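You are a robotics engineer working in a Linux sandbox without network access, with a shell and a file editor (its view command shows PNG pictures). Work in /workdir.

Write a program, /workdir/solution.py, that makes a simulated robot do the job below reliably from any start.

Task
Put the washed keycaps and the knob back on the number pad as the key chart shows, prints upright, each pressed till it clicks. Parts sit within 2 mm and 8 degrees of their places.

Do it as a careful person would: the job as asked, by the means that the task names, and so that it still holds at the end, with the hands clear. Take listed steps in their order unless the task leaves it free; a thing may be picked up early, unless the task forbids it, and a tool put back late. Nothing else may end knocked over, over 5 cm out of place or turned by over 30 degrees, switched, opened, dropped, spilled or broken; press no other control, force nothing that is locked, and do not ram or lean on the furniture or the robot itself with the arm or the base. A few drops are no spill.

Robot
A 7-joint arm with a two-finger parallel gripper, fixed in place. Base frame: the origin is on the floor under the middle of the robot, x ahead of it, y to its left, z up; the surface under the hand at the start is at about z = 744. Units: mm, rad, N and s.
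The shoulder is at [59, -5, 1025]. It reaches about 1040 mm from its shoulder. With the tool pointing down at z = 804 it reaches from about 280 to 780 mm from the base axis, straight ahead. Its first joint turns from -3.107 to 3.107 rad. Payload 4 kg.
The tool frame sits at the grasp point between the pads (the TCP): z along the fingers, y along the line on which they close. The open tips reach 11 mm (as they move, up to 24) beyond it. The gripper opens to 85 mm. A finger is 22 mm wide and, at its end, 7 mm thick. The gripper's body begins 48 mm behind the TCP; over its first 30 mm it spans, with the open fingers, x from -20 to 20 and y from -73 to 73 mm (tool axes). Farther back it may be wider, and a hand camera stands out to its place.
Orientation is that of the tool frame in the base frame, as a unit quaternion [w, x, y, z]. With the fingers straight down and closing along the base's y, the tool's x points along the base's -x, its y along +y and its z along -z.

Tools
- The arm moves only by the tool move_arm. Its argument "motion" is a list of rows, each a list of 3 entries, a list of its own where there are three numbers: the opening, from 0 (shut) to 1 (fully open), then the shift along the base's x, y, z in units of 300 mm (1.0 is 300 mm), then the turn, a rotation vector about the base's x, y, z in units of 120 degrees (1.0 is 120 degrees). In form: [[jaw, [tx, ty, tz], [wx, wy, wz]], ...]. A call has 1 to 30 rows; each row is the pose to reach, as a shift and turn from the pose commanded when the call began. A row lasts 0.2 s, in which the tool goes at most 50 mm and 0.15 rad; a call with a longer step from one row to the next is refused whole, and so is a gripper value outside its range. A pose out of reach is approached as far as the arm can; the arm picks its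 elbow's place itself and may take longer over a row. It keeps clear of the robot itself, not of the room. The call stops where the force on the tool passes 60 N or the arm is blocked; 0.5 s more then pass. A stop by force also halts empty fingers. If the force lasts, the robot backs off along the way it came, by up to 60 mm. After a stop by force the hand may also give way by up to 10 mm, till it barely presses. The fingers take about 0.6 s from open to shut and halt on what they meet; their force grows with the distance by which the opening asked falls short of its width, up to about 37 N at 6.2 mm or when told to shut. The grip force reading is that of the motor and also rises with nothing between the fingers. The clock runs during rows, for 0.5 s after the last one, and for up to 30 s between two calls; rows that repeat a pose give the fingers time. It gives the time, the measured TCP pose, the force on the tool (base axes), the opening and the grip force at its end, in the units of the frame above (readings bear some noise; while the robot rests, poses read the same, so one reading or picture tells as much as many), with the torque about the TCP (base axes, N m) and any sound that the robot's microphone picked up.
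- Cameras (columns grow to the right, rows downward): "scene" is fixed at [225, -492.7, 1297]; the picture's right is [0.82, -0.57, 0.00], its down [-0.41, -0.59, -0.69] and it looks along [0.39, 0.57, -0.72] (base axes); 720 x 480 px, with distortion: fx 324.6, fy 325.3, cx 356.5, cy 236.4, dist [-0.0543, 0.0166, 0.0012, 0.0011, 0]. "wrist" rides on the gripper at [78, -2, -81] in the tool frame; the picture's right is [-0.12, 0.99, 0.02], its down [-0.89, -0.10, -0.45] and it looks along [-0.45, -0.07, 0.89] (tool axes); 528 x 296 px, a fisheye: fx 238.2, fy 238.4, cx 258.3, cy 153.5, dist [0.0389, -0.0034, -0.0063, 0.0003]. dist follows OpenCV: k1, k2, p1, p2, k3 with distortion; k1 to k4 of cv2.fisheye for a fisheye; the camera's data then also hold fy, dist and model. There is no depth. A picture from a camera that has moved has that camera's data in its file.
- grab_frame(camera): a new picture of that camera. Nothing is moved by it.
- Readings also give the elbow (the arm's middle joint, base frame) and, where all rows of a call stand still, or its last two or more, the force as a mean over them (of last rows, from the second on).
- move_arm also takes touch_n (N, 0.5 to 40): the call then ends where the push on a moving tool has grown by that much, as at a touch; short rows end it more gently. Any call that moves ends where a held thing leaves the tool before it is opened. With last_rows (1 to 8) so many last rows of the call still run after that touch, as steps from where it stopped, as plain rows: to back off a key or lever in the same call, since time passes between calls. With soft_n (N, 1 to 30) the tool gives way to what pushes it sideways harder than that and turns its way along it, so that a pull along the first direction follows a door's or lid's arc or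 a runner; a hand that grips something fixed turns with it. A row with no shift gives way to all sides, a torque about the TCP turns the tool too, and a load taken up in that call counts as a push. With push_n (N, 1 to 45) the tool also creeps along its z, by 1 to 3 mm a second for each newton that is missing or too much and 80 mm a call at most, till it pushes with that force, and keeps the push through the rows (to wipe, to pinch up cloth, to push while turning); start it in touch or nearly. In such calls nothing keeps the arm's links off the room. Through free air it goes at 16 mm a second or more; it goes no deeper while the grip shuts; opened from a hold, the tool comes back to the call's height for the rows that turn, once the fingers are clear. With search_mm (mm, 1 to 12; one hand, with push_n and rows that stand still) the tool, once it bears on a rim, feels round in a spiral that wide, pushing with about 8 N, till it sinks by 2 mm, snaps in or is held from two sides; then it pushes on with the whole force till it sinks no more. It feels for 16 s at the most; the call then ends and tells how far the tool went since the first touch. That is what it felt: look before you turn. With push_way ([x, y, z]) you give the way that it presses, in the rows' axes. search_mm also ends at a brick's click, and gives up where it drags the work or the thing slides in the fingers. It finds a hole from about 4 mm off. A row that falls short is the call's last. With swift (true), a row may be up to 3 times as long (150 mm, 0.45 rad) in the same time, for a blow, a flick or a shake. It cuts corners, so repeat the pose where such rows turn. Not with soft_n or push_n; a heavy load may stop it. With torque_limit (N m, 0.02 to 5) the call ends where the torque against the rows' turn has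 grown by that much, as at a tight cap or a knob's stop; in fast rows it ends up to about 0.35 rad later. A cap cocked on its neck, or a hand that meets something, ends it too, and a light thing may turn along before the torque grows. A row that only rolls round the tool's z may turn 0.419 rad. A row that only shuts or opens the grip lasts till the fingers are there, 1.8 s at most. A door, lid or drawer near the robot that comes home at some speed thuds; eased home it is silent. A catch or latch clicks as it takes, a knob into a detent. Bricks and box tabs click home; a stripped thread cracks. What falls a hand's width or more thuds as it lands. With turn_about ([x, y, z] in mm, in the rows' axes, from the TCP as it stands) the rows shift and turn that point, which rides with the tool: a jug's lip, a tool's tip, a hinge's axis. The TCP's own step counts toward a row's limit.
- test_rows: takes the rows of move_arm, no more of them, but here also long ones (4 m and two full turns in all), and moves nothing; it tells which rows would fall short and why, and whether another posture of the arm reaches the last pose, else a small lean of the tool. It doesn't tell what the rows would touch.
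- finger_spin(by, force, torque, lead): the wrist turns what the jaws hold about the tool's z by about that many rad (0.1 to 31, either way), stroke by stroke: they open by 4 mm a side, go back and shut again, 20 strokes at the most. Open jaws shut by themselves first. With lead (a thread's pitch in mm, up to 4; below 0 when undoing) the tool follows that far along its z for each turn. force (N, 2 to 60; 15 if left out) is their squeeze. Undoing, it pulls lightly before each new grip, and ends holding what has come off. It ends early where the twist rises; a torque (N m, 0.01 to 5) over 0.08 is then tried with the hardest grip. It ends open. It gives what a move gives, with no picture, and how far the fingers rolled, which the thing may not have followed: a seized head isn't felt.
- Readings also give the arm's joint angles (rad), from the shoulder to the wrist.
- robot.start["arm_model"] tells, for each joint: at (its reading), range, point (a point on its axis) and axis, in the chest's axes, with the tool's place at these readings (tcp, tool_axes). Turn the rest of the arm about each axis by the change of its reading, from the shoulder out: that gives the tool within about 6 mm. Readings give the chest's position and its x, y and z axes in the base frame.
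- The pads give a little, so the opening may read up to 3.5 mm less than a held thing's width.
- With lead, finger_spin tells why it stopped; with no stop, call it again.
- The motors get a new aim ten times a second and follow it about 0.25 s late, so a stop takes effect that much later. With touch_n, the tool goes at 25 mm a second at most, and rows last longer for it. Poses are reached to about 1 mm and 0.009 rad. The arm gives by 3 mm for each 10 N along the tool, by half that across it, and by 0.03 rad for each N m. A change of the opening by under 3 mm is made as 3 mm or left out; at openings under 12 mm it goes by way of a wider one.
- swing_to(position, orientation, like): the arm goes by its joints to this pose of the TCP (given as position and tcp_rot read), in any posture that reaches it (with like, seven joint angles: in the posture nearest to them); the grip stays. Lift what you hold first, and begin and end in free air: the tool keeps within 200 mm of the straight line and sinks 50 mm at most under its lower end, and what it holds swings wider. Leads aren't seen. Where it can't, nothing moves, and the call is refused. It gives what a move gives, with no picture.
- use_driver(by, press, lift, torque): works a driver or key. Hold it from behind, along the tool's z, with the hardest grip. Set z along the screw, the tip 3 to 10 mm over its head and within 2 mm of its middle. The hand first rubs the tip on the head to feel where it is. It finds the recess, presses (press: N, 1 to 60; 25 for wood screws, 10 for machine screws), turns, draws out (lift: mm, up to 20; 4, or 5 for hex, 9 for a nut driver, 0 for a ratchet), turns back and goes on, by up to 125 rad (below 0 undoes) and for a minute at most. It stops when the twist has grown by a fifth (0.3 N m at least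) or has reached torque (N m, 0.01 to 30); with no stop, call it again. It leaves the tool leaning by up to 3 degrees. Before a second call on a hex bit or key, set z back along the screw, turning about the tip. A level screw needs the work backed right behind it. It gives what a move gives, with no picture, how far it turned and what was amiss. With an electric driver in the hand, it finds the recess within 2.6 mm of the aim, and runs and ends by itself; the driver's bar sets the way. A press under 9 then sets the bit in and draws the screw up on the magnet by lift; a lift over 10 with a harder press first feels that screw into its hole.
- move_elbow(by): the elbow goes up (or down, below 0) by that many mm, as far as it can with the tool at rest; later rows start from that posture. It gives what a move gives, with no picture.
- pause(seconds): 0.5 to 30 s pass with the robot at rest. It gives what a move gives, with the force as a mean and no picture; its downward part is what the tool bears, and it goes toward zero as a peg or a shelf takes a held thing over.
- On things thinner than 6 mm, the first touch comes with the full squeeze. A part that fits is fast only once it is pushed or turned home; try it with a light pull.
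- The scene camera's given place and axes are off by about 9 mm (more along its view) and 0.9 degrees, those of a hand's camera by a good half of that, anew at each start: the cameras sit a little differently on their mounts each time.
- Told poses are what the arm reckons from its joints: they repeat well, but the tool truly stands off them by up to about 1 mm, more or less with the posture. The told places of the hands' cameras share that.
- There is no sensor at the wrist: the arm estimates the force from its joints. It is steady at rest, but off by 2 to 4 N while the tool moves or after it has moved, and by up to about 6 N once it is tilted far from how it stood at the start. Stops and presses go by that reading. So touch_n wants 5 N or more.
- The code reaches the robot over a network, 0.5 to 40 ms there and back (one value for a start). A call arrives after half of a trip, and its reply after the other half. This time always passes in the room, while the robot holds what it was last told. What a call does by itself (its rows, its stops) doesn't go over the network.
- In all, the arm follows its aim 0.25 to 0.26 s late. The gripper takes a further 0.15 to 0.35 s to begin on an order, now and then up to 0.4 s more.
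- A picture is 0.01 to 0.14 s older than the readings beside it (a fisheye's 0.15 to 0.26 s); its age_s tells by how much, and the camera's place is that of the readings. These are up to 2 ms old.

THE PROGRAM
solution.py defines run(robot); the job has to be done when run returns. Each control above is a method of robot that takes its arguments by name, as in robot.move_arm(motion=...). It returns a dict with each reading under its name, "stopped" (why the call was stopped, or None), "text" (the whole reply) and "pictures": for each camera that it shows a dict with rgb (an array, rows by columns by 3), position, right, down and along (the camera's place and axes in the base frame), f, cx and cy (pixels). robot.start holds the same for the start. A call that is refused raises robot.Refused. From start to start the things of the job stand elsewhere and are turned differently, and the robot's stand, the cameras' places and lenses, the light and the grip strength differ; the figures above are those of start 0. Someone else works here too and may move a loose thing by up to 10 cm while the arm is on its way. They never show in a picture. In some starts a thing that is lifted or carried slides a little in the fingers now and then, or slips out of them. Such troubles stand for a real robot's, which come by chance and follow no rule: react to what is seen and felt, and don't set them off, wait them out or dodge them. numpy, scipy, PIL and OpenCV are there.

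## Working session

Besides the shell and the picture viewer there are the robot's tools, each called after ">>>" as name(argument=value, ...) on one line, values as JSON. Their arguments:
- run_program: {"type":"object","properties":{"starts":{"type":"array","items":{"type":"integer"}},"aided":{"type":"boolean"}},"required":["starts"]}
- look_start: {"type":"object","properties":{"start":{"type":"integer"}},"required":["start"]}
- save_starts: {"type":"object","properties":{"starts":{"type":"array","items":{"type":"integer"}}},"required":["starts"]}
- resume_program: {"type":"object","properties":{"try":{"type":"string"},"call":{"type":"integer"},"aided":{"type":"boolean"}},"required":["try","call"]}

Start 0 reads:
t: 0.0
position: [412.2, 163.2, 999.5]
tcp_rot: [0.0, 0.0, 1.0, -0.002]
wrist_force: [0.0, 0.0, 0.0]
wrist_torque: [0.0, -0.01, 0.01]
finger_gap: 85.3
gripper_force: 0.2
joint angles: [-0.166, 0.34, -0.798, 1.717, 0.262, 1.197, 2.44]
elbow: [193.0, -30.0, 1423.2]
chest position: [0.1, 0.0, 1024.9]
chest axes: [[1.0, 0.0, 0.0], [0.0, 1.0, 0.0], [0.0, 0.0, 1.0]]
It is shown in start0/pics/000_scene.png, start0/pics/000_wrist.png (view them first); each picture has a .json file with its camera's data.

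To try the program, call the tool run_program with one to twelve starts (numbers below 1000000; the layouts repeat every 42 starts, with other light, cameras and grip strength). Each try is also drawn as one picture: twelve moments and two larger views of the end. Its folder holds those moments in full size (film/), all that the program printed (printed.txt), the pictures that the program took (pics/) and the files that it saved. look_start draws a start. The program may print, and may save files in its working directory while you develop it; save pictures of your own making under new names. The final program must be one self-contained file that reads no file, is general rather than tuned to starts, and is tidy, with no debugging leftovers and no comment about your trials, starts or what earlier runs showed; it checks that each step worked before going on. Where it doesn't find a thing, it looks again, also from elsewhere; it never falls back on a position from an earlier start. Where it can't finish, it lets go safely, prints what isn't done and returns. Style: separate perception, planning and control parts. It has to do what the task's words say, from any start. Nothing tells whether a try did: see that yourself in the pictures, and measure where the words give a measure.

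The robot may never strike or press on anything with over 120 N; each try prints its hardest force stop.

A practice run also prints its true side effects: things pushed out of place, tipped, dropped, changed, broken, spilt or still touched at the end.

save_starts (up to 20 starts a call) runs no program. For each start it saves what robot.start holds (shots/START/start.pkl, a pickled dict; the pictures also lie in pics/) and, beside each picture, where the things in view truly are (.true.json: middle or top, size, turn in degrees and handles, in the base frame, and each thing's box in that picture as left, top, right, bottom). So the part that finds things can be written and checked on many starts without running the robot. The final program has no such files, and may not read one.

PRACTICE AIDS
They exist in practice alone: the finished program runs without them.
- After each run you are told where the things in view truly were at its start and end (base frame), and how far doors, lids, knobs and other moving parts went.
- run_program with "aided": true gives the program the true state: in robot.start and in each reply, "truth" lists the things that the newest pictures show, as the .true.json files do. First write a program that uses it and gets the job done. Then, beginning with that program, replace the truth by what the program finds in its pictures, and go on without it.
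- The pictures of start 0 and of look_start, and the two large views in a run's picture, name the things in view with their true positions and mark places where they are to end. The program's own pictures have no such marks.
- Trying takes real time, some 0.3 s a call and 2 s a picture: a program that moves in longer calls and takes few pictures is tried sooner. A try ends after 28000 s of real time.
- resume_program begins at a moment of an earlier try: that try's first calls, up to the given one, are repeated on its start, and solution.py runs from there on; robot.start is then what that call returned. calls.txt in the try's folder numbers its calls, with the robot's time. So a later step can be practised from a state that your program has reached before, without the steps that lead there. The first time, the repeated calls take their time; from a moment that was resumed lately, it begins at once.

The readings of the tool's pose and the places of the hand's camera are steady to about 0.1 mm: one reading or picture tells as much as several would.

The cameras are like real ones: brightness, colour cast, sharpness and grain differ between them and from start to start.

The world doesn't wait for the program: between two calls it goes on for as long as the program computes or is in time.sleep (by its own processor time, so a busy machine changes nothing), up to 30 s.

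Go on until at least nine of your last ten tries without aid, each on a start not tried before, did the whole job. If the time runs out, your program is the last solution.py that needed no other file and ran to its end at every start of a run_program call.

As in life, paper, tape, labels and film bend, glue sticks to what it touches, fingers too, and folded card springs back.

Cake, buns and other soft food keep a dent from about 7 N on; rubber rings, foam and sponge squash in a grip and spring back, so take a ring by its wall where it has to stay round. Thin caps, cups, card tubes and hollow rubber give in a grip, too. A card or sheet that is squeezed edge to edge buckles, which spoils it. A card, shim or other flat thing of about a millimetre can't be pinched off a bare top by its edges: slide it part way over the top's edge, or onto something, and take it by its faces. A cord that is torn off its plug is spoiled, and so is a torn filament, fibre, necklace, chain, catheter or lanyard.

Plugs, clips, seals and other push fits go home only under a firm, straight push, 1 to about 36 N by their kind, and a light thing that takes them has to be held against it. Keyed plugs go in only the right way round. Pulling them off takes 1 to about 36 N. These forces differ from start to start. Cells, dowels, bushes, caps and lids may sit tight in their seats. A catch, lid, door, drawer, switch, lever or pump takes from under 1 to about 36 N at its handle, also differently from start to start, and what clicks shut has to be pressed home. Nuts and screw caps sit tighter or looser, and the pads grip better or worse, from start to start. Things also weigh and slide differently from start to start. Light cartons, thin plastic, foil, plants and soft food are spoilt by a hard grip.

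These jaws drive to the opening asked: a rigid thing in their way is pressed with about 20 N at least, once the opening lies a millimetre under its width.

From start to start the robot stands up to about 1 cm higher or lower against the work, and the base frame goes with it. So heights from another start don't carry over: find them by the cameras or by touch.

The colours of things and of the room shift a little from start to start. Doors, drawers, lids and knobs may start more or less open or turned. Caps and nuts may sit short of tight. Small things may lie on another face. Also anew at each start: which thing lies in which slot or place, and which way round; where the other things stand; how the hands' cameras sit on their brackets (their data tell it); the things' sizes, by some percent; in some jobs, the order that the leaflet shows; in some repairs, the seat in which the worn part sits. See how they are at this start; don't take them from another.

```bash
cd /workdir && ls -laR . | head -50 && cat start0/pics/*.json; nproc; python3 -c "import cv2, scipy, numpy; print(cv2.__version__, scipy.__version__, numpy.__version__)"
```

```text
.:
total 16
drwxr-xr-x  4 agent agent 4096 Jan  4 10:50 .
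drwxr-xr-x 22 root  root  4096 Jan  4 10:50 ..
drwxr-xr-x  2 agent agent 4096 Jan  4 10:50 pics
drwxr-xr-x  3 agent agent 4096 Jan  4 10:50 start0

./pics:
total 8
drwxr-xr-x 2 agent agent 4096 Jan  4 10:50 .
drwxr-xr-x 4 agent agent 4096 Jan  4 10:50 ..

./start0:
total 12
drwxr-xr-x 3 agent agent 4096 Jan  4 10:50 .
drwxr-xr-x 4 agent agent 4096 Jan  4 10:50 ..
drwxr-xr-x 2 agent agent 4096 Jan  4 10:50 pics

./start0/pics:
total 800
drwxr-xr-x 2 agent agent   4096 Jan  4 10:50 .
drwxr-xr-x 3 agent agent   4096 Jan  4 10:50 ..
-rw-r--r-- 1 agent agent    275 Jan  1  1970 000_scene.json
-rw-r--r-- 1 agent agent 563619 Jan  1  1970 000_scene.png
-rw-r--r-- 1 agent agent    275 Jan  1  1970 000_wrist.json
-rw-r--r-- 1 agent agent 234004 Jan  1  1970 000_wrist.png
{"position": [225.0, -492.7, 1297.0], "right": [0.8247, -0.5656, 0.0], "down": [-0.4073, -0.5938, -0.6939], "along": [0.3925, 0.5722, -0.7201], "f": 324.6, "cx": 356.5, "cy": 236.4, "fy": 325.3, "dist": [-0.0543, 0.0166, 0.0012, 0.0011, 0], "model": "radial", "age_s": 0.095}{"position": [334.6, 161.5, 1081.0], "right": [0.1222, 0.9923, -0.0208], "down": [0.8869, -0.0999, 0.4509], "along": [0.4453, -0.0735, -0.8924], "f": 238.2, "cx": 258.3, "cy": 153.5, "fy": 238.4, "dist": [0.0389, -0.0034, -0.0063, 0.0003], "model": "fisheye", "age_s": 0.193}2
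4.12.0 1.16.1 2.3.5
```

View /workdir/start0/pics/000_scene.png

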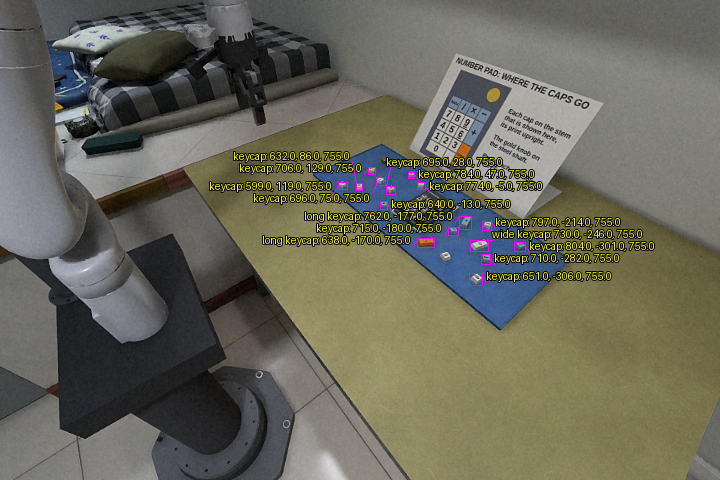

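View /workdir/start0/pics/000_wrist.png

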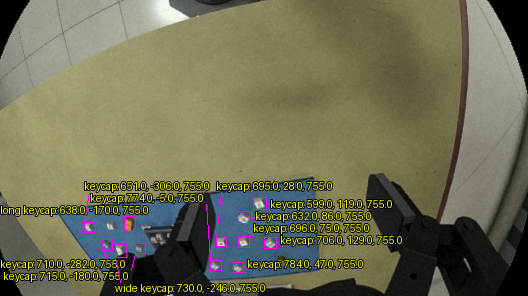

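>>> save_starts(starts=[0,1,2,3,4,5,6,7,8,9,10,11,12,13,14,15,16,17,18,19])

```text
shots/0: start.pkl, pics/000_scene.true.json, pics/000_wrist.true.json
shots/1: start.pkl, pics/000_scene.true.json, pics/000_wrist.true.json
shots/2: start.pkl, pics/000_scene.true.json, pics/000_wrist.true.json
shots/3: start.pkl, pics/000_scene.true.json, pics/000_wrist.true.json
shots/4: start.pkl, pics/000_scene.true.json, pics/000_wrist.true.json
shots/5: start.pkl, pics/000_scene.true.json, pics/000_wrist.true.json
shots/6: start.pkl, pics/000_scene.true.json, pics/000_wrist.true.json
shots/7: start.pkl, pics/000_scene.true.json, pics/000_wrist.true.json
shots/8: start.pkl, pics/000_scene.true.json, pics/000_wrist.true.json
shots/9: start.pkl, pics/000_scene.true.json, pics/000_wrist.true.json
shots/10: start.pkl, pics/000_scene.true.json, pics/000_wrist.true.json
shots/11: start.pkl, pics/000_scene.true.json, pics/000_wrist.true.json
shots/12: start.pkl, pics/000_scene.true.json, pics/000_wrist.true.json
shots/13: start.pkl, pics/000_scene.true.json, pics/000_wrist.true.json
shots/14: start.pkl, pics/000_scene.true.json, pics/000_wrist.true.json
shots/15: start.pkl, pics/000_scene.true.json, pics/000_wrist.true.json
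shots/16: start.pkl, pics/000_scene.true.json, pics/000_wrist.true.json
shots/17: start.pkl, pics/000_scene.true.json, pics/000_wrist.true.json
shots/18: start.pkl, pics/000_scene.true.json, pics/000_wrist.true.json
shots/19: start.pkl, pics/000_scene.true.json, pics/000_wrist.true.json
```

```bash
cd /workdir && ls -R shots/0 && cat shots/0/pics/000_scene.true.json | head -c 6000; echo; python3 -c "
import pickle
d=pickle.load(open('shots/0/start.pkl','rb'))
for k,v in d.items():
    if k=='pictures':
        for c,p in v.items(): print(c,{a:(b if a!='rgb' else b.shape) for a,b in p.items()})
    else: print(k,v)
"
```

```text
shots/0:
pics
start.pkl

shots/0/pics:
000_scene.json
000_scene.png
000_scene.true.json
000_wrist.json
000_wrist.png
000_wrist.true.json
{"time_s": 0.0, "things": [{"name": "keycap", "centre": [710.0, -282.0, 755.0], "size": [17.0, 17.0, 10.0], "yaw": -46.0, "tilt": 0, "foot_top_z": [750.0, 760.0], "box": [481, 254, 490, 264]}, {"name": "keycap", "centre": [804.0, -301.0, 755.0], "size": [17.0, 17.0, 10.0], "yaw": -101.0, "tilt": 0, "foot_top_z": [750.0, 760.0], "box": [514, 242, 525, 251]}, {"name": "keycap", "centre": [640.0, -13.0, 755.0], "size": [17.0, 17.0, 10.0], "yaw": 55.0, "tilt": 0, "foot_top_z": [750.0, 760.0], "box": [380, 201, 387, 209]}, {"name": "keycap", "centre": [715.0, -180.0, 755.0], "size": [17.0, 17.0, 10.0], "yaw": -122.0, "tilt": 0, "foot_top_z": [750.0, 760.0], "box": [448, 227, 458, 235]}, {"name": "long keycap", "centre": [762.0, -177.0, 755.0], "size": [17.0, 35.0, 10.0], "yaw": 113.0, "tilt": 0, "foot_top_z": [750.0, 760.0], "box": [459, 216, 471, 229]}, {"name": "long keycap", "centre": [638.0, -170.0, 755.0], "size": [17.0, 35.0, 10.0], "yaw": -121.0, "tilt": 0, "foot_top_z": [750.0, 760.0], "box": [417, 238, 434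, 247]}, {"name": "wide keycap", "centre": [730.0, -246.0, 755.0], "size": [35.0, 17.0, 10.0], "yaw": 168.0, "tilt": 0, "foot_top_z": [750.0, 760.0], "box": [470, 240, 488, 251]}, {"name": "keycap", "centre": [696.0, 75.0, 755.0], "size": [17.0, 17.0, 10.0], "yaw": -76.0, "tilt": 0, "foot_top_z": [750.0, 760.0], "box": [376, 177, 385, 185]}, {"name": "keycap", "centre": [774.0, -5.0, 755.0], "size": [17.0, 17.0, 10.0], "yaw": -145.0, "tilt": 0, "foot_top_z": [750.0, 760.0], "box": [417, 182, 425, 189]}, {"name": "keycap", "centre": [706.0, 129.0, 755.0], "size": [17.0, 17.0, 10.0], "yaw": 36.0, "tilt": 0, "foot_top_z": [750.0, 760.0], "box": [368, 167, 375, 174]}, {"name": "keycap", "centre": [797.0, -214.0, 755.0], "size": [17.0, 17.0, 10.0], "yaw": 28.0, "tilt": 0, "foot_top_z": [750.0, 760.0], "box": [482, 221, 491, 230]}, {"name": "keycap", "centre": [695.0, 28.0, 755.0], "size": [17.0, 17.0, 10.0], "yaw": 90.0, "tilt": 0, "foot_top_z": [750.0, 760.0], "box": [386, 186, 395, 194]}, {"name": "keycap", "centre": [784.0, 47.0, 755.0], "size": [17.0, 17.0, 10.0], "yaw": -141.0, "tilt": 0, "foot_top_z": [750.0, 760.0], "box": [408, 172, 414, 178]}, {"name": "keycap", "centre": [651.0, -306.0, 755.0], "size": [17.0, 17.0, 10.0], "yaw": 180.0, "tilt": 0, "foot_top_z": [750.0, 760.0], "box": [469, 273, 482, 285]}, {"name": "keycap", "centre": [599.0, 119.0, 755.0], "size": [17.0, 17.0, 10.0], "yaw": -74.0, "tilt": 0, "foot_top_z": [750.0, 760.0], "box": [338, 182, 347, 189]}, {"name": "keycap", "centre": [632.0, 86.0, 755.0], "size": [17.0, 17.0, 10.0], "yaw": -41.0, "tilt": 0, "foot_top_z": [750.0, 760.0], "box": [356, 183, 362, 190]}]}
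stopped None
text t: 0.0
position: [412.2, 163.2, 999.5]
tcp_rot: [0.0, 0.0, 1.0, -0.002]
wrist_force: [0.0, 0.0, 0.0]
wrist_torque: [0.0, -0.01, 0.01]
finger_gap: 85.3
gripper_force: 0.2
joint angles: [-0.166, 0.34, -0.798, 1.717, 0.262, 1.197, 2.44]
elbow: [193.0, -30.0, 1423.2]
chest position: [0.1, 0.0, 1024.9]
chest axes: [[1.0, 0.0, 0.0], [0.0, 1.0, 0.0], [0.0, 0.0, 1.0]]
t 0.0
position [412.2, 163.2, 999.5]
tcp_rot [0.0, 0.0, 1.0, -0.002]
wrist_force [0.0, 0.0, 0.0]
wrist_torque [0.0, -0.01, 0.01]
finger_gap 85.3
gripper_force 0.2
joint angles [-0.166, 0.34, -0.798, 1.717, 0.262, 1.197, 2.44]
elbow [193.0, -30.0, 1423.2]
chest position [0.1, 0.0, 1024.9]
chest axes [[1.0, 0.0, 0.0], [0.0, 1.0, 0.0], [0.0, 0.0, 1.0]]
scene {'position': array([ 225. , -492.7, 1297. ]), 'right': array([ 0.8247, -0.5656,  0.    ]), 'down': array([-0.4073, -0.5938, -0.6939]), 'along': array([ 0.3925,  0.5722, -0.7201]), 'f': 324.6, 'cx': 356.5, 'cy': 236.4, 'fy': 325.3, 'dist': array([-0.0543,  0.0166,  0.0012,  0.0011,  0.    ]), 'model': 'radial', 'age_s': 0.095, 'rgb': (480, 720, 3)}
wrist {'position': array([ 334.6,  161.5, 1081. ]), 'right': array([ 0.1222,  0.9923, -0.0208]), 'down': array([ 0.8869, -0.0999,  0.4509]), 'along': array([ 0.4453, -0.0735, -0.8924]), 'f': 238.2, 'cx': 258.3, 'cy': 153.5, 'fy': 238.4, 'dist': array([ 0.0389, -0.0034, -0.0063,  0.0003]), 'model': 'fisheye', 'age_s': 0.193, 'rgb': (296, 528, 3)}
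arm_model {'at': [-0.16581, 0.33964, -0.79831, 1.71705, 0.26162, 1.19712, 2.44032], 'range': [[-3.05433, 3.05433], [-2.19911, 2.19911], [-3.05433, 3.05433], [0.03491, 2.53073], [-3.05433, 3.05433], [-2.04204, 2.04204], [-3.05433, 3.05433]], 'point': [[60.0, 0.0, -128.4], [59.1, -5.3, 0.0], [127.2, -23.2, 198.4], [192.8, -29.6, 398.2], [337.5, 100.4, 323.2], [412.7, 164.0, 284.3], [412.5, 163.6, 116.8]], 'axis': [[0.0, 0.0, 1.0], [0.165, 0.9863, 0.0], [-0.3286, 0.055, -0.9429], [-0.5508, 0.7998, 0.2386], [-0.7111, -0.5994, 0.3674], [-0.6451, 0.7641, -0.0021], [0.0006, 0.0032, 1.0]], 'slides': [False, False, False, False, False, False, False], 'tcp': [412.4, 163.2, -25.2], 'tool_axes': [[-1.0, 0.0001, 0.0006], [0.0001, 1.0, -0.0032], [-0.0006, -0.0032, -1.0]]}
```

```bash
cd /workdir && mkdir -p dev out && cat > dev/mont.py <<'E'
import pickle,cv2,numpy as np,json
ims=[]
for s in range(20):
    d=pickle.load(open(f'shots/{s}/start.pkl','rb'))
    p=d['pictures']['scene']
    ims.append(p['rgb'][:,:,::-1].copy())
    cv2.putText(ims[-1],str(s),(10,30),0,1,(0,0,255),2)
    t=json.load(open(f'shots/{s}/pics/000_scene.true.json'))['things']
    c=np.array([x['centre'] for x in t])
    print(s,d['position'],d['tcp_rot'],p['position'],p['rgb'].shape,round(p['f']),d['pictures']['wrist']['rgb'].shape,d['pictures']['wrist']['f'],len(t),c.min(0),c.max(0),set((x['name'],tuple(x['size']),x['tilt']) for x in t))
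for k in range(0,20,6):
    sub=ims[k:k+6]
    while len(sub)<6: sub.append(np.zeros_like(ims[0]))
    cv2.imwrite(f'out/m{k}.png',np.vstack([np.hstack(sub[i:i+2]) for i in (0,2,4)]))
E
python3 dev/mont.py
```

```text
0 [412.2, 163.2, 999.5] [0.0, 0.0, 1.0, -0.002] [ 225.  -492.7 1297. ] (480, 720, 3) 325 (296, 528, 3) 238.2 16 [ 599. -306.  755.] [804. 129. 755.] {('wide keycap', (35.0, 17.0, 10.0), 0), ('long keycap', (17.0, 35.0, 10.0), 0), ('keycap', (17.0, 17.0, 10.0), 0)}
1 [543.0, 63.9, 1011.7] [0.001, -0.001, 1.0, 0.001] [  55.5 -640.1 1449.2] (480, 720, 3) 384 (296, 528, 3) 259.2 16 [ 541. -143.  744.] [789. 327. 744.] {('keycap', (18.0, 18.0, 11.0), 0), ('wide keycap', (36.0, 18.0, 11.0), 0), ('long keycap', (18.0, 36.0, 11.0), 0)}
2 [501.7, 36.6, 1062.7] [0.0, 0.0, 1.0, 0.0] [  60.1 -648.3 1301.1] (480, 720, 3) 352 (296, 528, 3) 271.6 16 [ 546. -302.  757.] [789. 178. 757.] {('long keycap', (17.0, 36.0, 11.0), 0), ('keycap', (17.0, 17.0, 11.0), 0), ('wide keycap', (36.0, 17.0, 11.0), 0)}
3 [412.9, 199.5, 987.5] [0.0, 0.0, 1.0, 0.001] [ 396.8  645.3 1432.3] (480, 720, 3) 358 (296, 528, 3) 241.2 16 [ 588. -302.  745.] [792. 224. 745.] {('keycap', (18.0, 18.0, 11.0), 0), ('long keycap', (18.0, 37.0, 11.0), 0), ('wide keycap', (37.0, 18.0, 11.0), 0)}
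4 [466.6, -278.9, 1026.6] [0.0, 0.0, 1.0, 0.0] [  51.9 -497.3 1457.1] (480, 720, 3) 302 (296, 528, 3) 243.5 16 [  88. -674.  758.] [ 518. -429.  758.] {('long keycap', (17.0, 36.0, 11.0), 0), ('keycap', (17.0, 17.0, 11.0), 0), ('wide keycap', (36.0, 17.0, 11.0), 0)}
5 [326.4, -289.9, 1014.5] [0.0, 0.0, 1.0, 0.0] [ 395.8 -495.8 1296.3] (480, 720, 3) 394 (296, 528, 3) 257.9 16 [-131. -694.  756.] [ 294. -467.  756.] {('wide keycap', (35.0, 17.0, 11.0), 0), ('long keycap', (17.0, 35.0, 11.0), 0), ('keycap', (17.0, 17.0, 11.0), 0)}
6 [330.2, 319.8, 1048.0] [0.0, 0.0, 1.0, 0.0] [ 219.1 -639.3 1463.1] (480, 720, 3) 363 (296, 528, 3) 247.1 16 [ 534. -121.  759.] [694. 345. 759.] {('wide keycap', (35.0, 17.0, 10.0), 0), ('long keycap', (17.0, 35.0, 10.0), 0), ('keycap', (17.0, 17.0, 10.0), 0)}
7 [460.3, 3.0, 1031.9] [0.001, -0.001, 1.0, 0.001] [  58.4  496.8 1285.5] (480, 720, 3) 314 (296, 528, 3) 239.8 16 [ 504. -388.  743.] [707.  50. 743.] {('long keycap', (17.0, 36.0, 11.0), 0), ('keycap', (17.0, 17.0, 11.0), 0), ('wide keycap', (36.0, 17.0, 11.0), 0)}
8 [350.3, -297.9, 1048.2] [0.001, 0.0, 1.0, 0.001] [ 227.4  643.  1295.7] (480, 720, 3) 375 (296, 528, 3) 231.5 16 [ 610. -128.  752.] [809. 317. 752.] {('wide keycap', (35.0, 17.0, 10.0), 0), ('long keycap', (17.0, 35.0, 10.0), 0), ('keycap', (17.0, 17.0, 10.0), 0)}
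9 [374.8, 291.4, 1061.2] [0.0, 0.0, 1.0, 0.0] [  61.6 -644.9 1461.1] (480, 720, 3) 312 (296, 528, 3) 244.2 16 [ 553. -163.  751.] [809. 313. 751.] {('keycap', (18.0, 18.0, 11.0), 0), ('long keycap', (18.0, 37.0, 11.0), 0), ('wide keycap', (37.0, 18.0, 11.0), 0)}
10 [262.3, -357.8, 1065.8] [0.002, 0.002, 1.0, -0.002] [  55.1 -497.6 1442.6] (480, 720, 3) 364 (296, 528, 3) 242.9 16 [  93. -697.  743.] [ 499. -438.  743.] {('long keycap', (17.0, 36.0, 11.0), 0), ('keycap', (17.0, 17.0, 11.0), 0), ('wide keycap', (36.0, 17.0, 11.0), 0)}
11 [458.2, -39.4, 1078.6] [0.0, 0.001, 1.0, 0.002] [ 404.6  640.6 1274.3] (480, 720, 3) 361 (296, 528, 3) 236.0 16 [ 582. -300.  743.] [763. 184. 743.] {('keycap', (18.0, 18.0, 11.0), 0), ('long keycap', (18.0, 37.0, 11.0), 0), ('wide keycap', (37.0, 18.0, 11.0), 0)}
12 [260.9, -378.5, 1052.0] [0.0, 0.0, 1.0, 0.0] [ 396.7  639.5 1447.2] (480, 720, 3) 332 (296, 528, 3) 255.4 16 [ 519. -361.  743.] [731. 115. 743.] {('wide keycap', (35.0, 17.0, 11.0), 0), ('long keycap', (17.0, 35.0, 11.0), 0), ('keycap', (17.0, 17.0, 11.0), 0)}
13 [477.7, -212.2, 1052.2] [0.0, 0.001, 1.0, 0.0] [ 229.3 -498.4 1302.1] (480, 720, 3) 331 (296, 528, 3) 235.7 16 [ 498. -417.  759.] [711.  25. 759.] {('wide keycap', (35.0, 17.0, 10.0), 0), ('long keycap', (17.0, 35.0, 10.0), 0), ('keycap', (17.0, 17.0, 10.0), 0)}
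14 [535.9, -26.4, 1017.4] [-0.001, 0.002, 1.0, -0.001] [ 221.1  489.6 1287.9] (480, 720, 3) 351 (296, 528, 3) 258.0 16 [ 574. -353.  744.] [744. 126. 744.] {('wide keycap', (35.0, 17.0, 10.0), 0), ('long keycap', (17.0, 35.0, 10.0), 0), ('keycap', (17.0, 17.0, 10.0), 0)}
15 [454.0, -68.7, 1087.2] [-0.001, 0.001, 1.0, 0.0] [ 225.   489.9 1453.9] (480, 720, 3) 351 (296, 528, 3) 247.4 16 [ 490. -486.  749.] [689.   3. 749.] {('long keycap', (17.0, 36.0, 11.0), 0), ('keycap', (17.0, 17.0, 11.0), 0), ('wide keycap', (36.0, 17.0, 11.0), 0)}
16 [460.3, -12.4, 1063.4] [0.001, 0.001, 1.0, -0.001] [ 228.6  644.9 1289.3] (480, 720, 3) 310 (296, 528, 3) 231.3 16 [ 540. -188.  746.] [739. 237. 746.] {('wide keycap', (35.0, 17.0, 10.0), 0), ('long keycap', (17.0, 35.0, 10.0), 0), ('keycap', (17.0, 17.0, 10.0), 0)}
17 [340.3, -309.1, 1084.5] [0.0, 0.001, 1.0, 0.0] [ 405.1  491.1 1295.1] (480, 720, 3) 359 (296, 528, 3) 256.6 16 [ 544. -242.  752.] [763. 192. 752.] {('long keycap', (17.0, 34.0, 10.0), 0), ('wide keycap', (34.0, 17.0, 10.0), 0), ('keycap', (17.0, 17.0, 10.0), 0)}
18 [432.1, 151.5, 993.5] [0.001, 0.0, 1.0, 0.0] [  57.4 -490.2 1298.7] (480, 720, 3) 403 (296, 528, 3) 244.0 16 [ 544. -116.  751.] [750. 399. 751.] {('long keycap', (17.0, 36.0, 11.0), 0), ('keycap', (17.0, 17.0, 11.0), 0), ('wide keycap', (36.0, 17.0, 11.0), 0)}
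19 [234.4, -409.6, 995.4] [0.0, -0.001, 1.0, 0.0] [  49.9  640.5 1458.2] (480, 720, 3) 389 (296, 528, 3) 246.3 16 [ 543. -387.  755.] [761.  95. 755.] {('keycap', (18.0, 18.0, 11.0), 0), ('wide keycap', (36.0, 18.0, 11.0), 0), ('long keycap', (18.0, 36.0, 11.0), 0)}
```

View /workdir/out/m0.png

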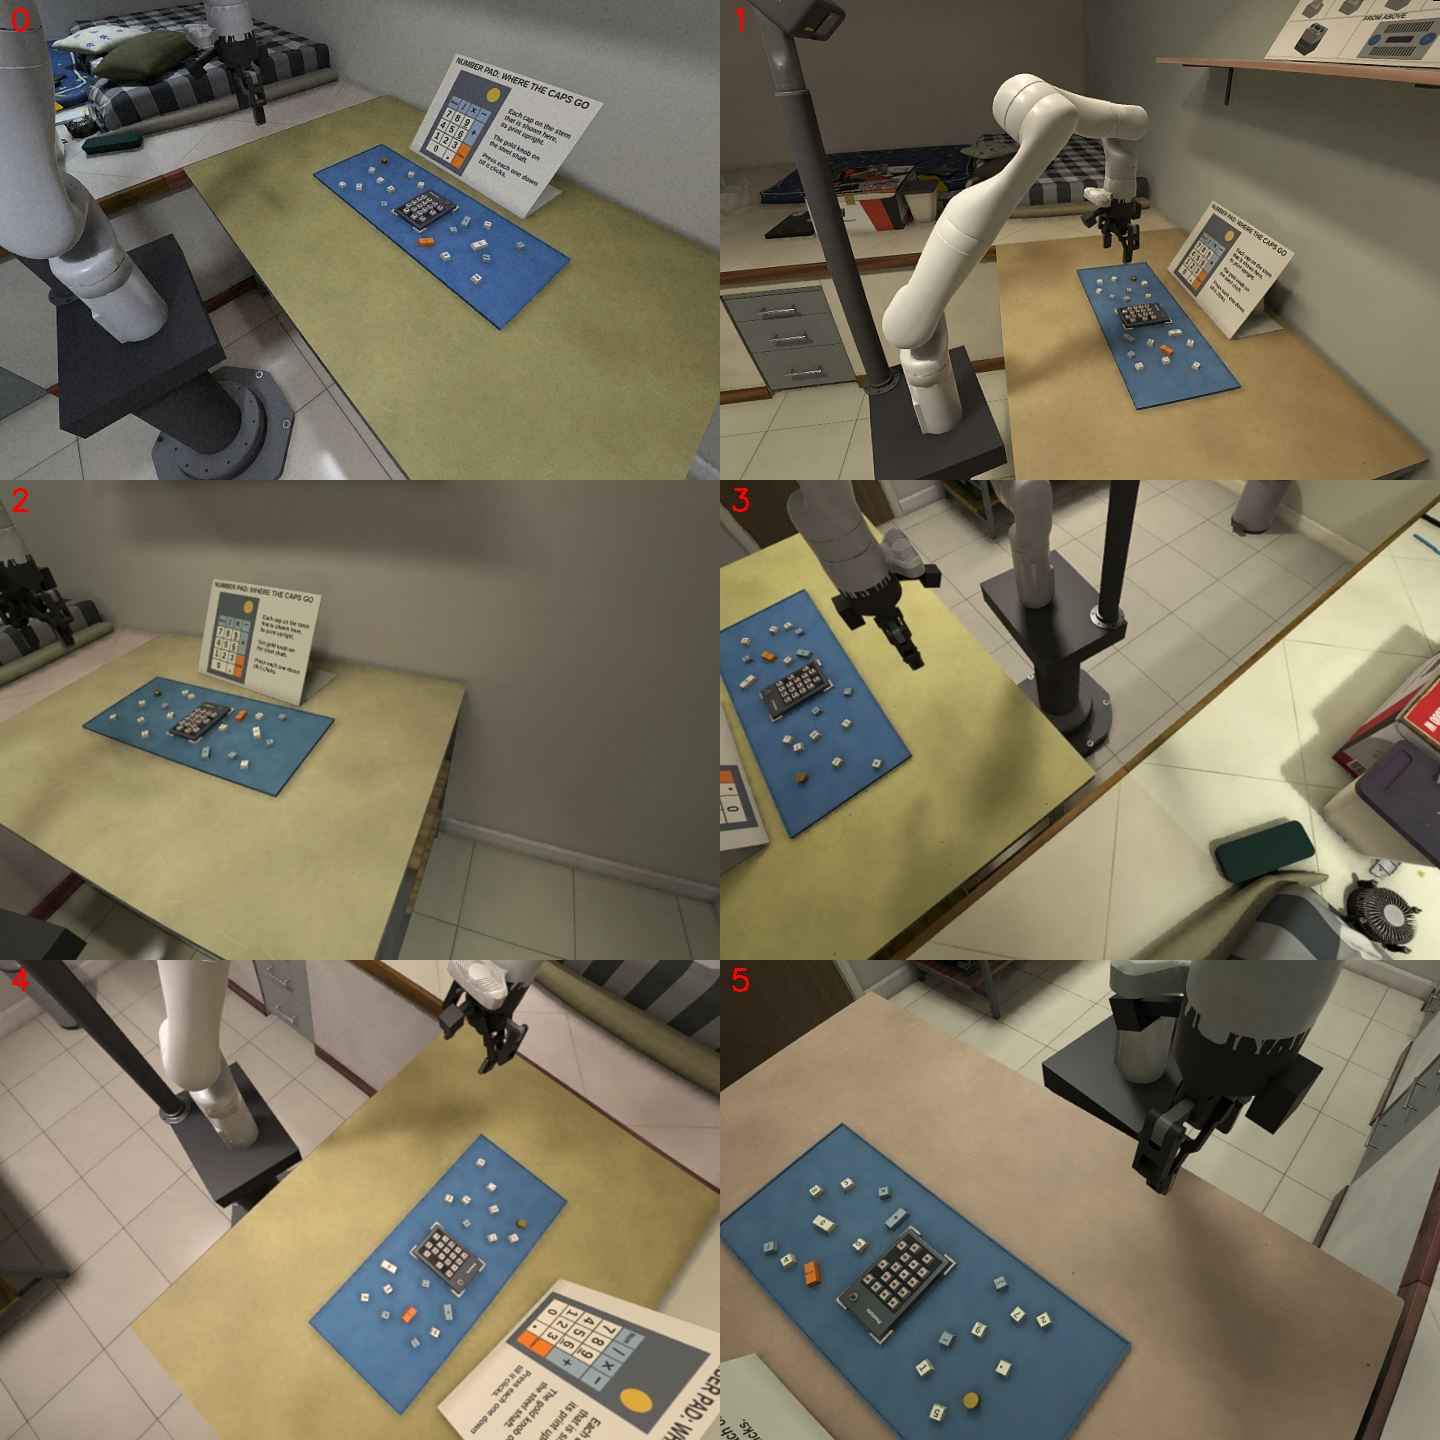

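View /workdir/out/m6.png

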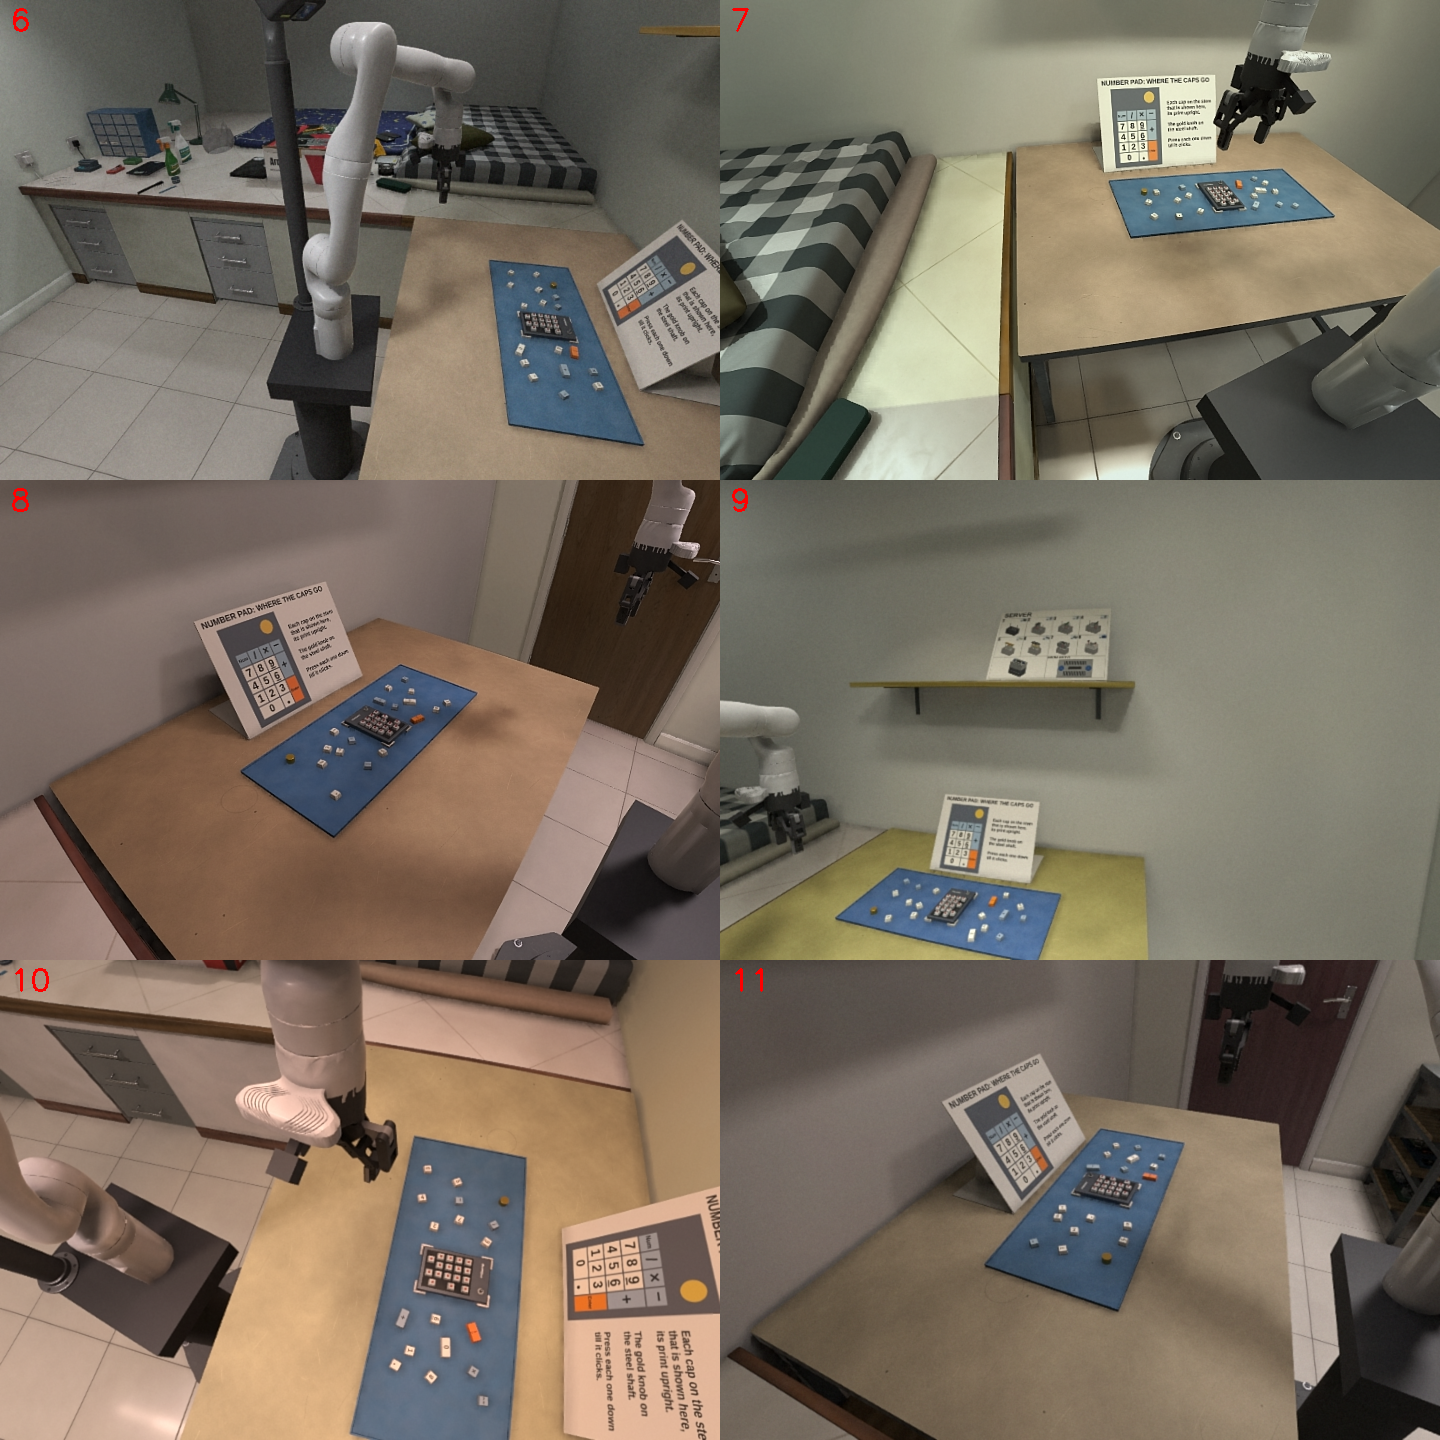

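View /workdir/out/m12.png

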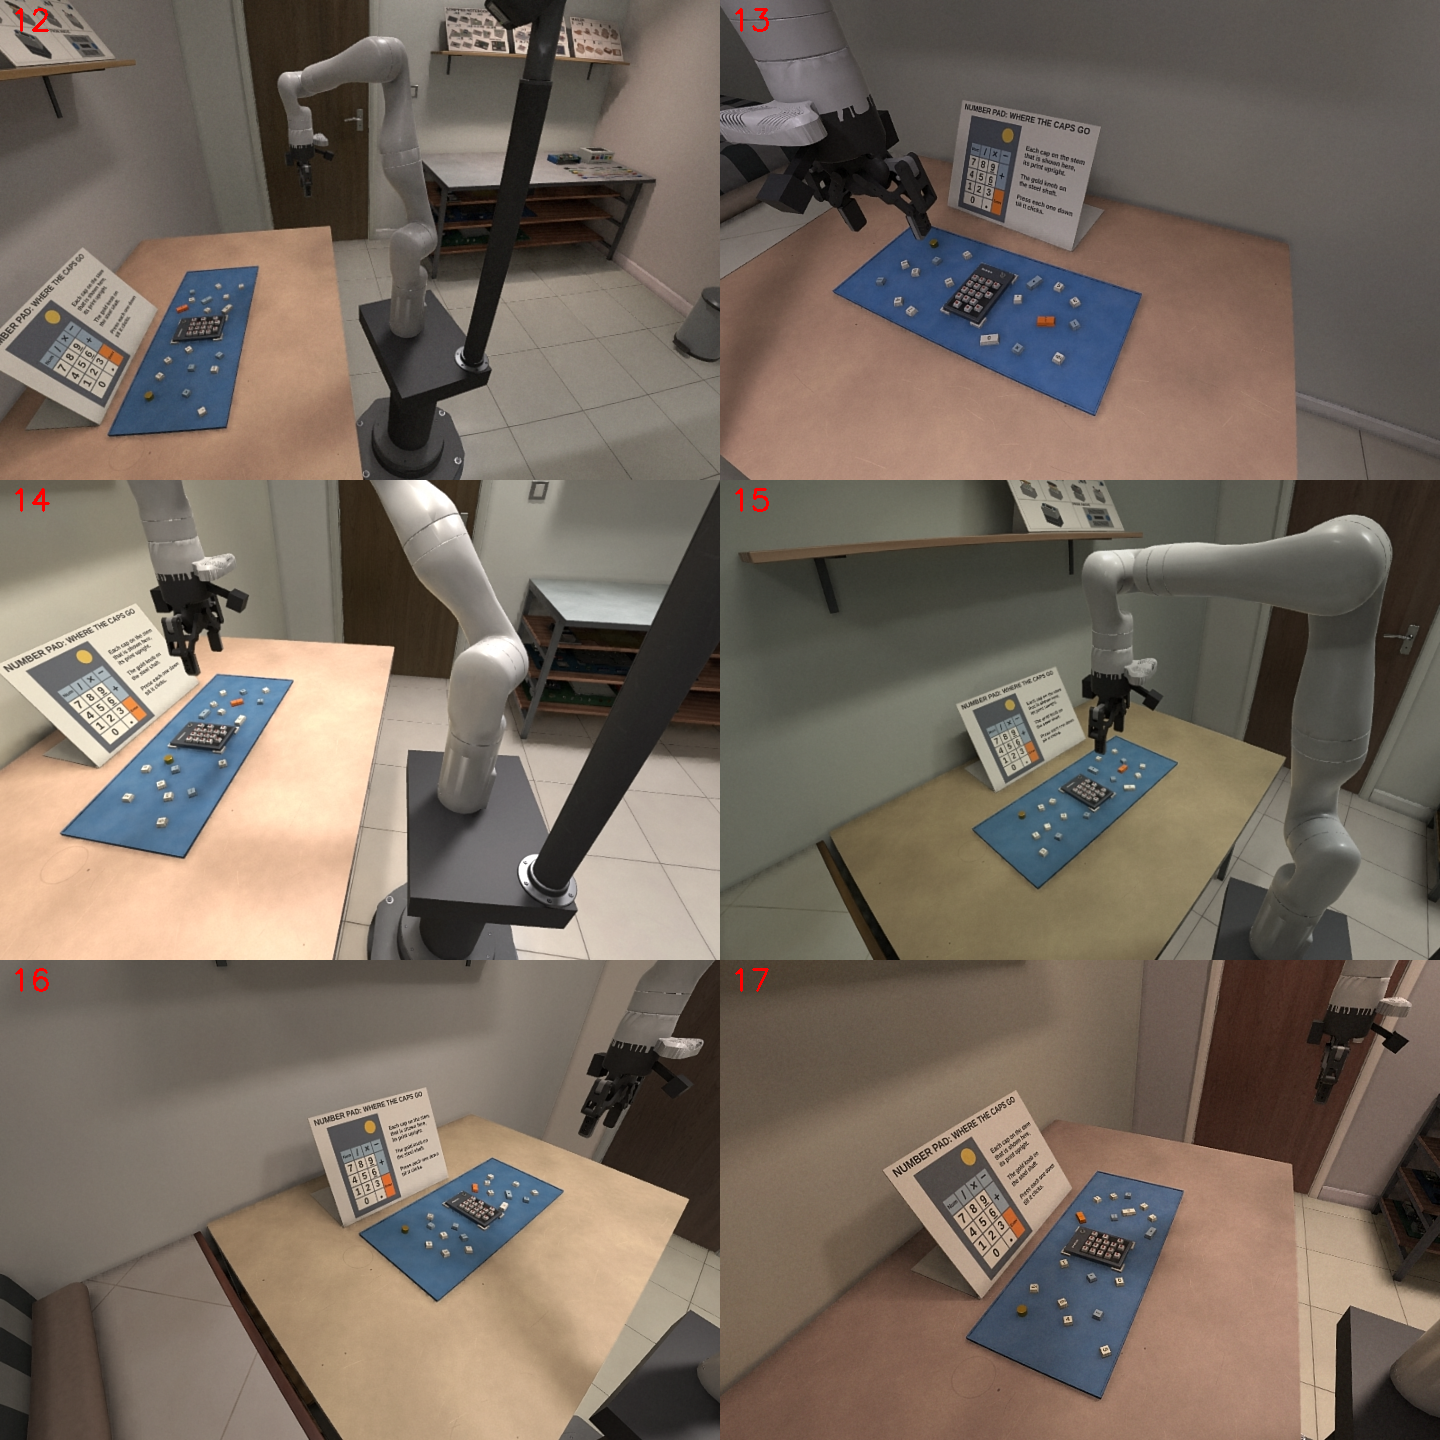

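>>> save_starts(starts=[20,21,22,23,24,25,26,27,28,29,30,31,32,33,34,35,36,37,38,39])

```text
shots/20: start.pkl, pics/000_scene.true.json, pics/000_wrist.true.json
shots/21: start.pkl, pics/000_scene.true.json, pics/000_wrist.true.json
shots/22: start.pkl, pics/000_scene.true.json, pics/000_wrist.true.json
shots/23: start.pkl, pics/000_scene.true.json, pics/000_wrist.true.json
shots/24: start.pkl, pics/000_scene.true.json, pics/000_wrist.true.json
shots/25: start.pkl, pics/000_scene.true.json, pics/000_wrist.true.json
shots/26: start.pkl, pics/000_scene.true.json, pics/000_wrist.true.json
shots/27: start.pkl, pics/000_scene.true.json, pics/000_wrist.true.json
shots/28: start.pkl, pics/000_scene.true.json, pics/000_wrist.true.json
shots/29: start.pkl, pics/000_scene.true.json, pics/000_wrist.true.json
shots/30: start.pkl, pics/000_scene.true.json, pics/000_wrist.true.json
shots/31: start.pkl, pics/000_scene.true.json, pics/000_wrist.true.json
shots/32: start.pkl, pics/000_scene.true.json, pics/000_wrist.true.json
shots/33: start.pkl, pics/000_scene.true.json, pics/000_wrist.true.json
shots/34: start.pkl, pics/000_scene.true.json, pics/000_wrist.true.json
shots/35: start.pkl, pics/000_scene.true.json, pics/000_wrist.true.json
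shots/36: start.pkl, pics/000_scene.true.json, pics/000_wrist.true.json
shots/37: start.pkl, pics/000_scene.true.json, pics/000_wrist.true.json
shots/38: start.pkl, pics/000_scene.true.json, pics/000_wrist.true.json
shots/39: start.pkl, pics/000_scene.true.json, pics/000_wrist.true.json
```

>>> save_starts(starts=[40,41,42,43,84,126])

```text
shots/40: start.pkl, pics/000_scene.true.json, pics/000_wrist.true.json
shots/41: start.pkl, pics/000_scene.true.json, pics/000_wrist.true.json
shots/42: start.pkl, pics/000_scene.true.json, pics/000_wrist.true.json
shots/43: start.pkl, pics/000_scene.true.json, pics/000_wrist.true.json
shots/84: start.pkl, pics/000_scene.true.json, pics/000_wrist.true.json
shots/126: start.pkl, pics/000_scene.true.json, pics/000_wrist.true.json
```

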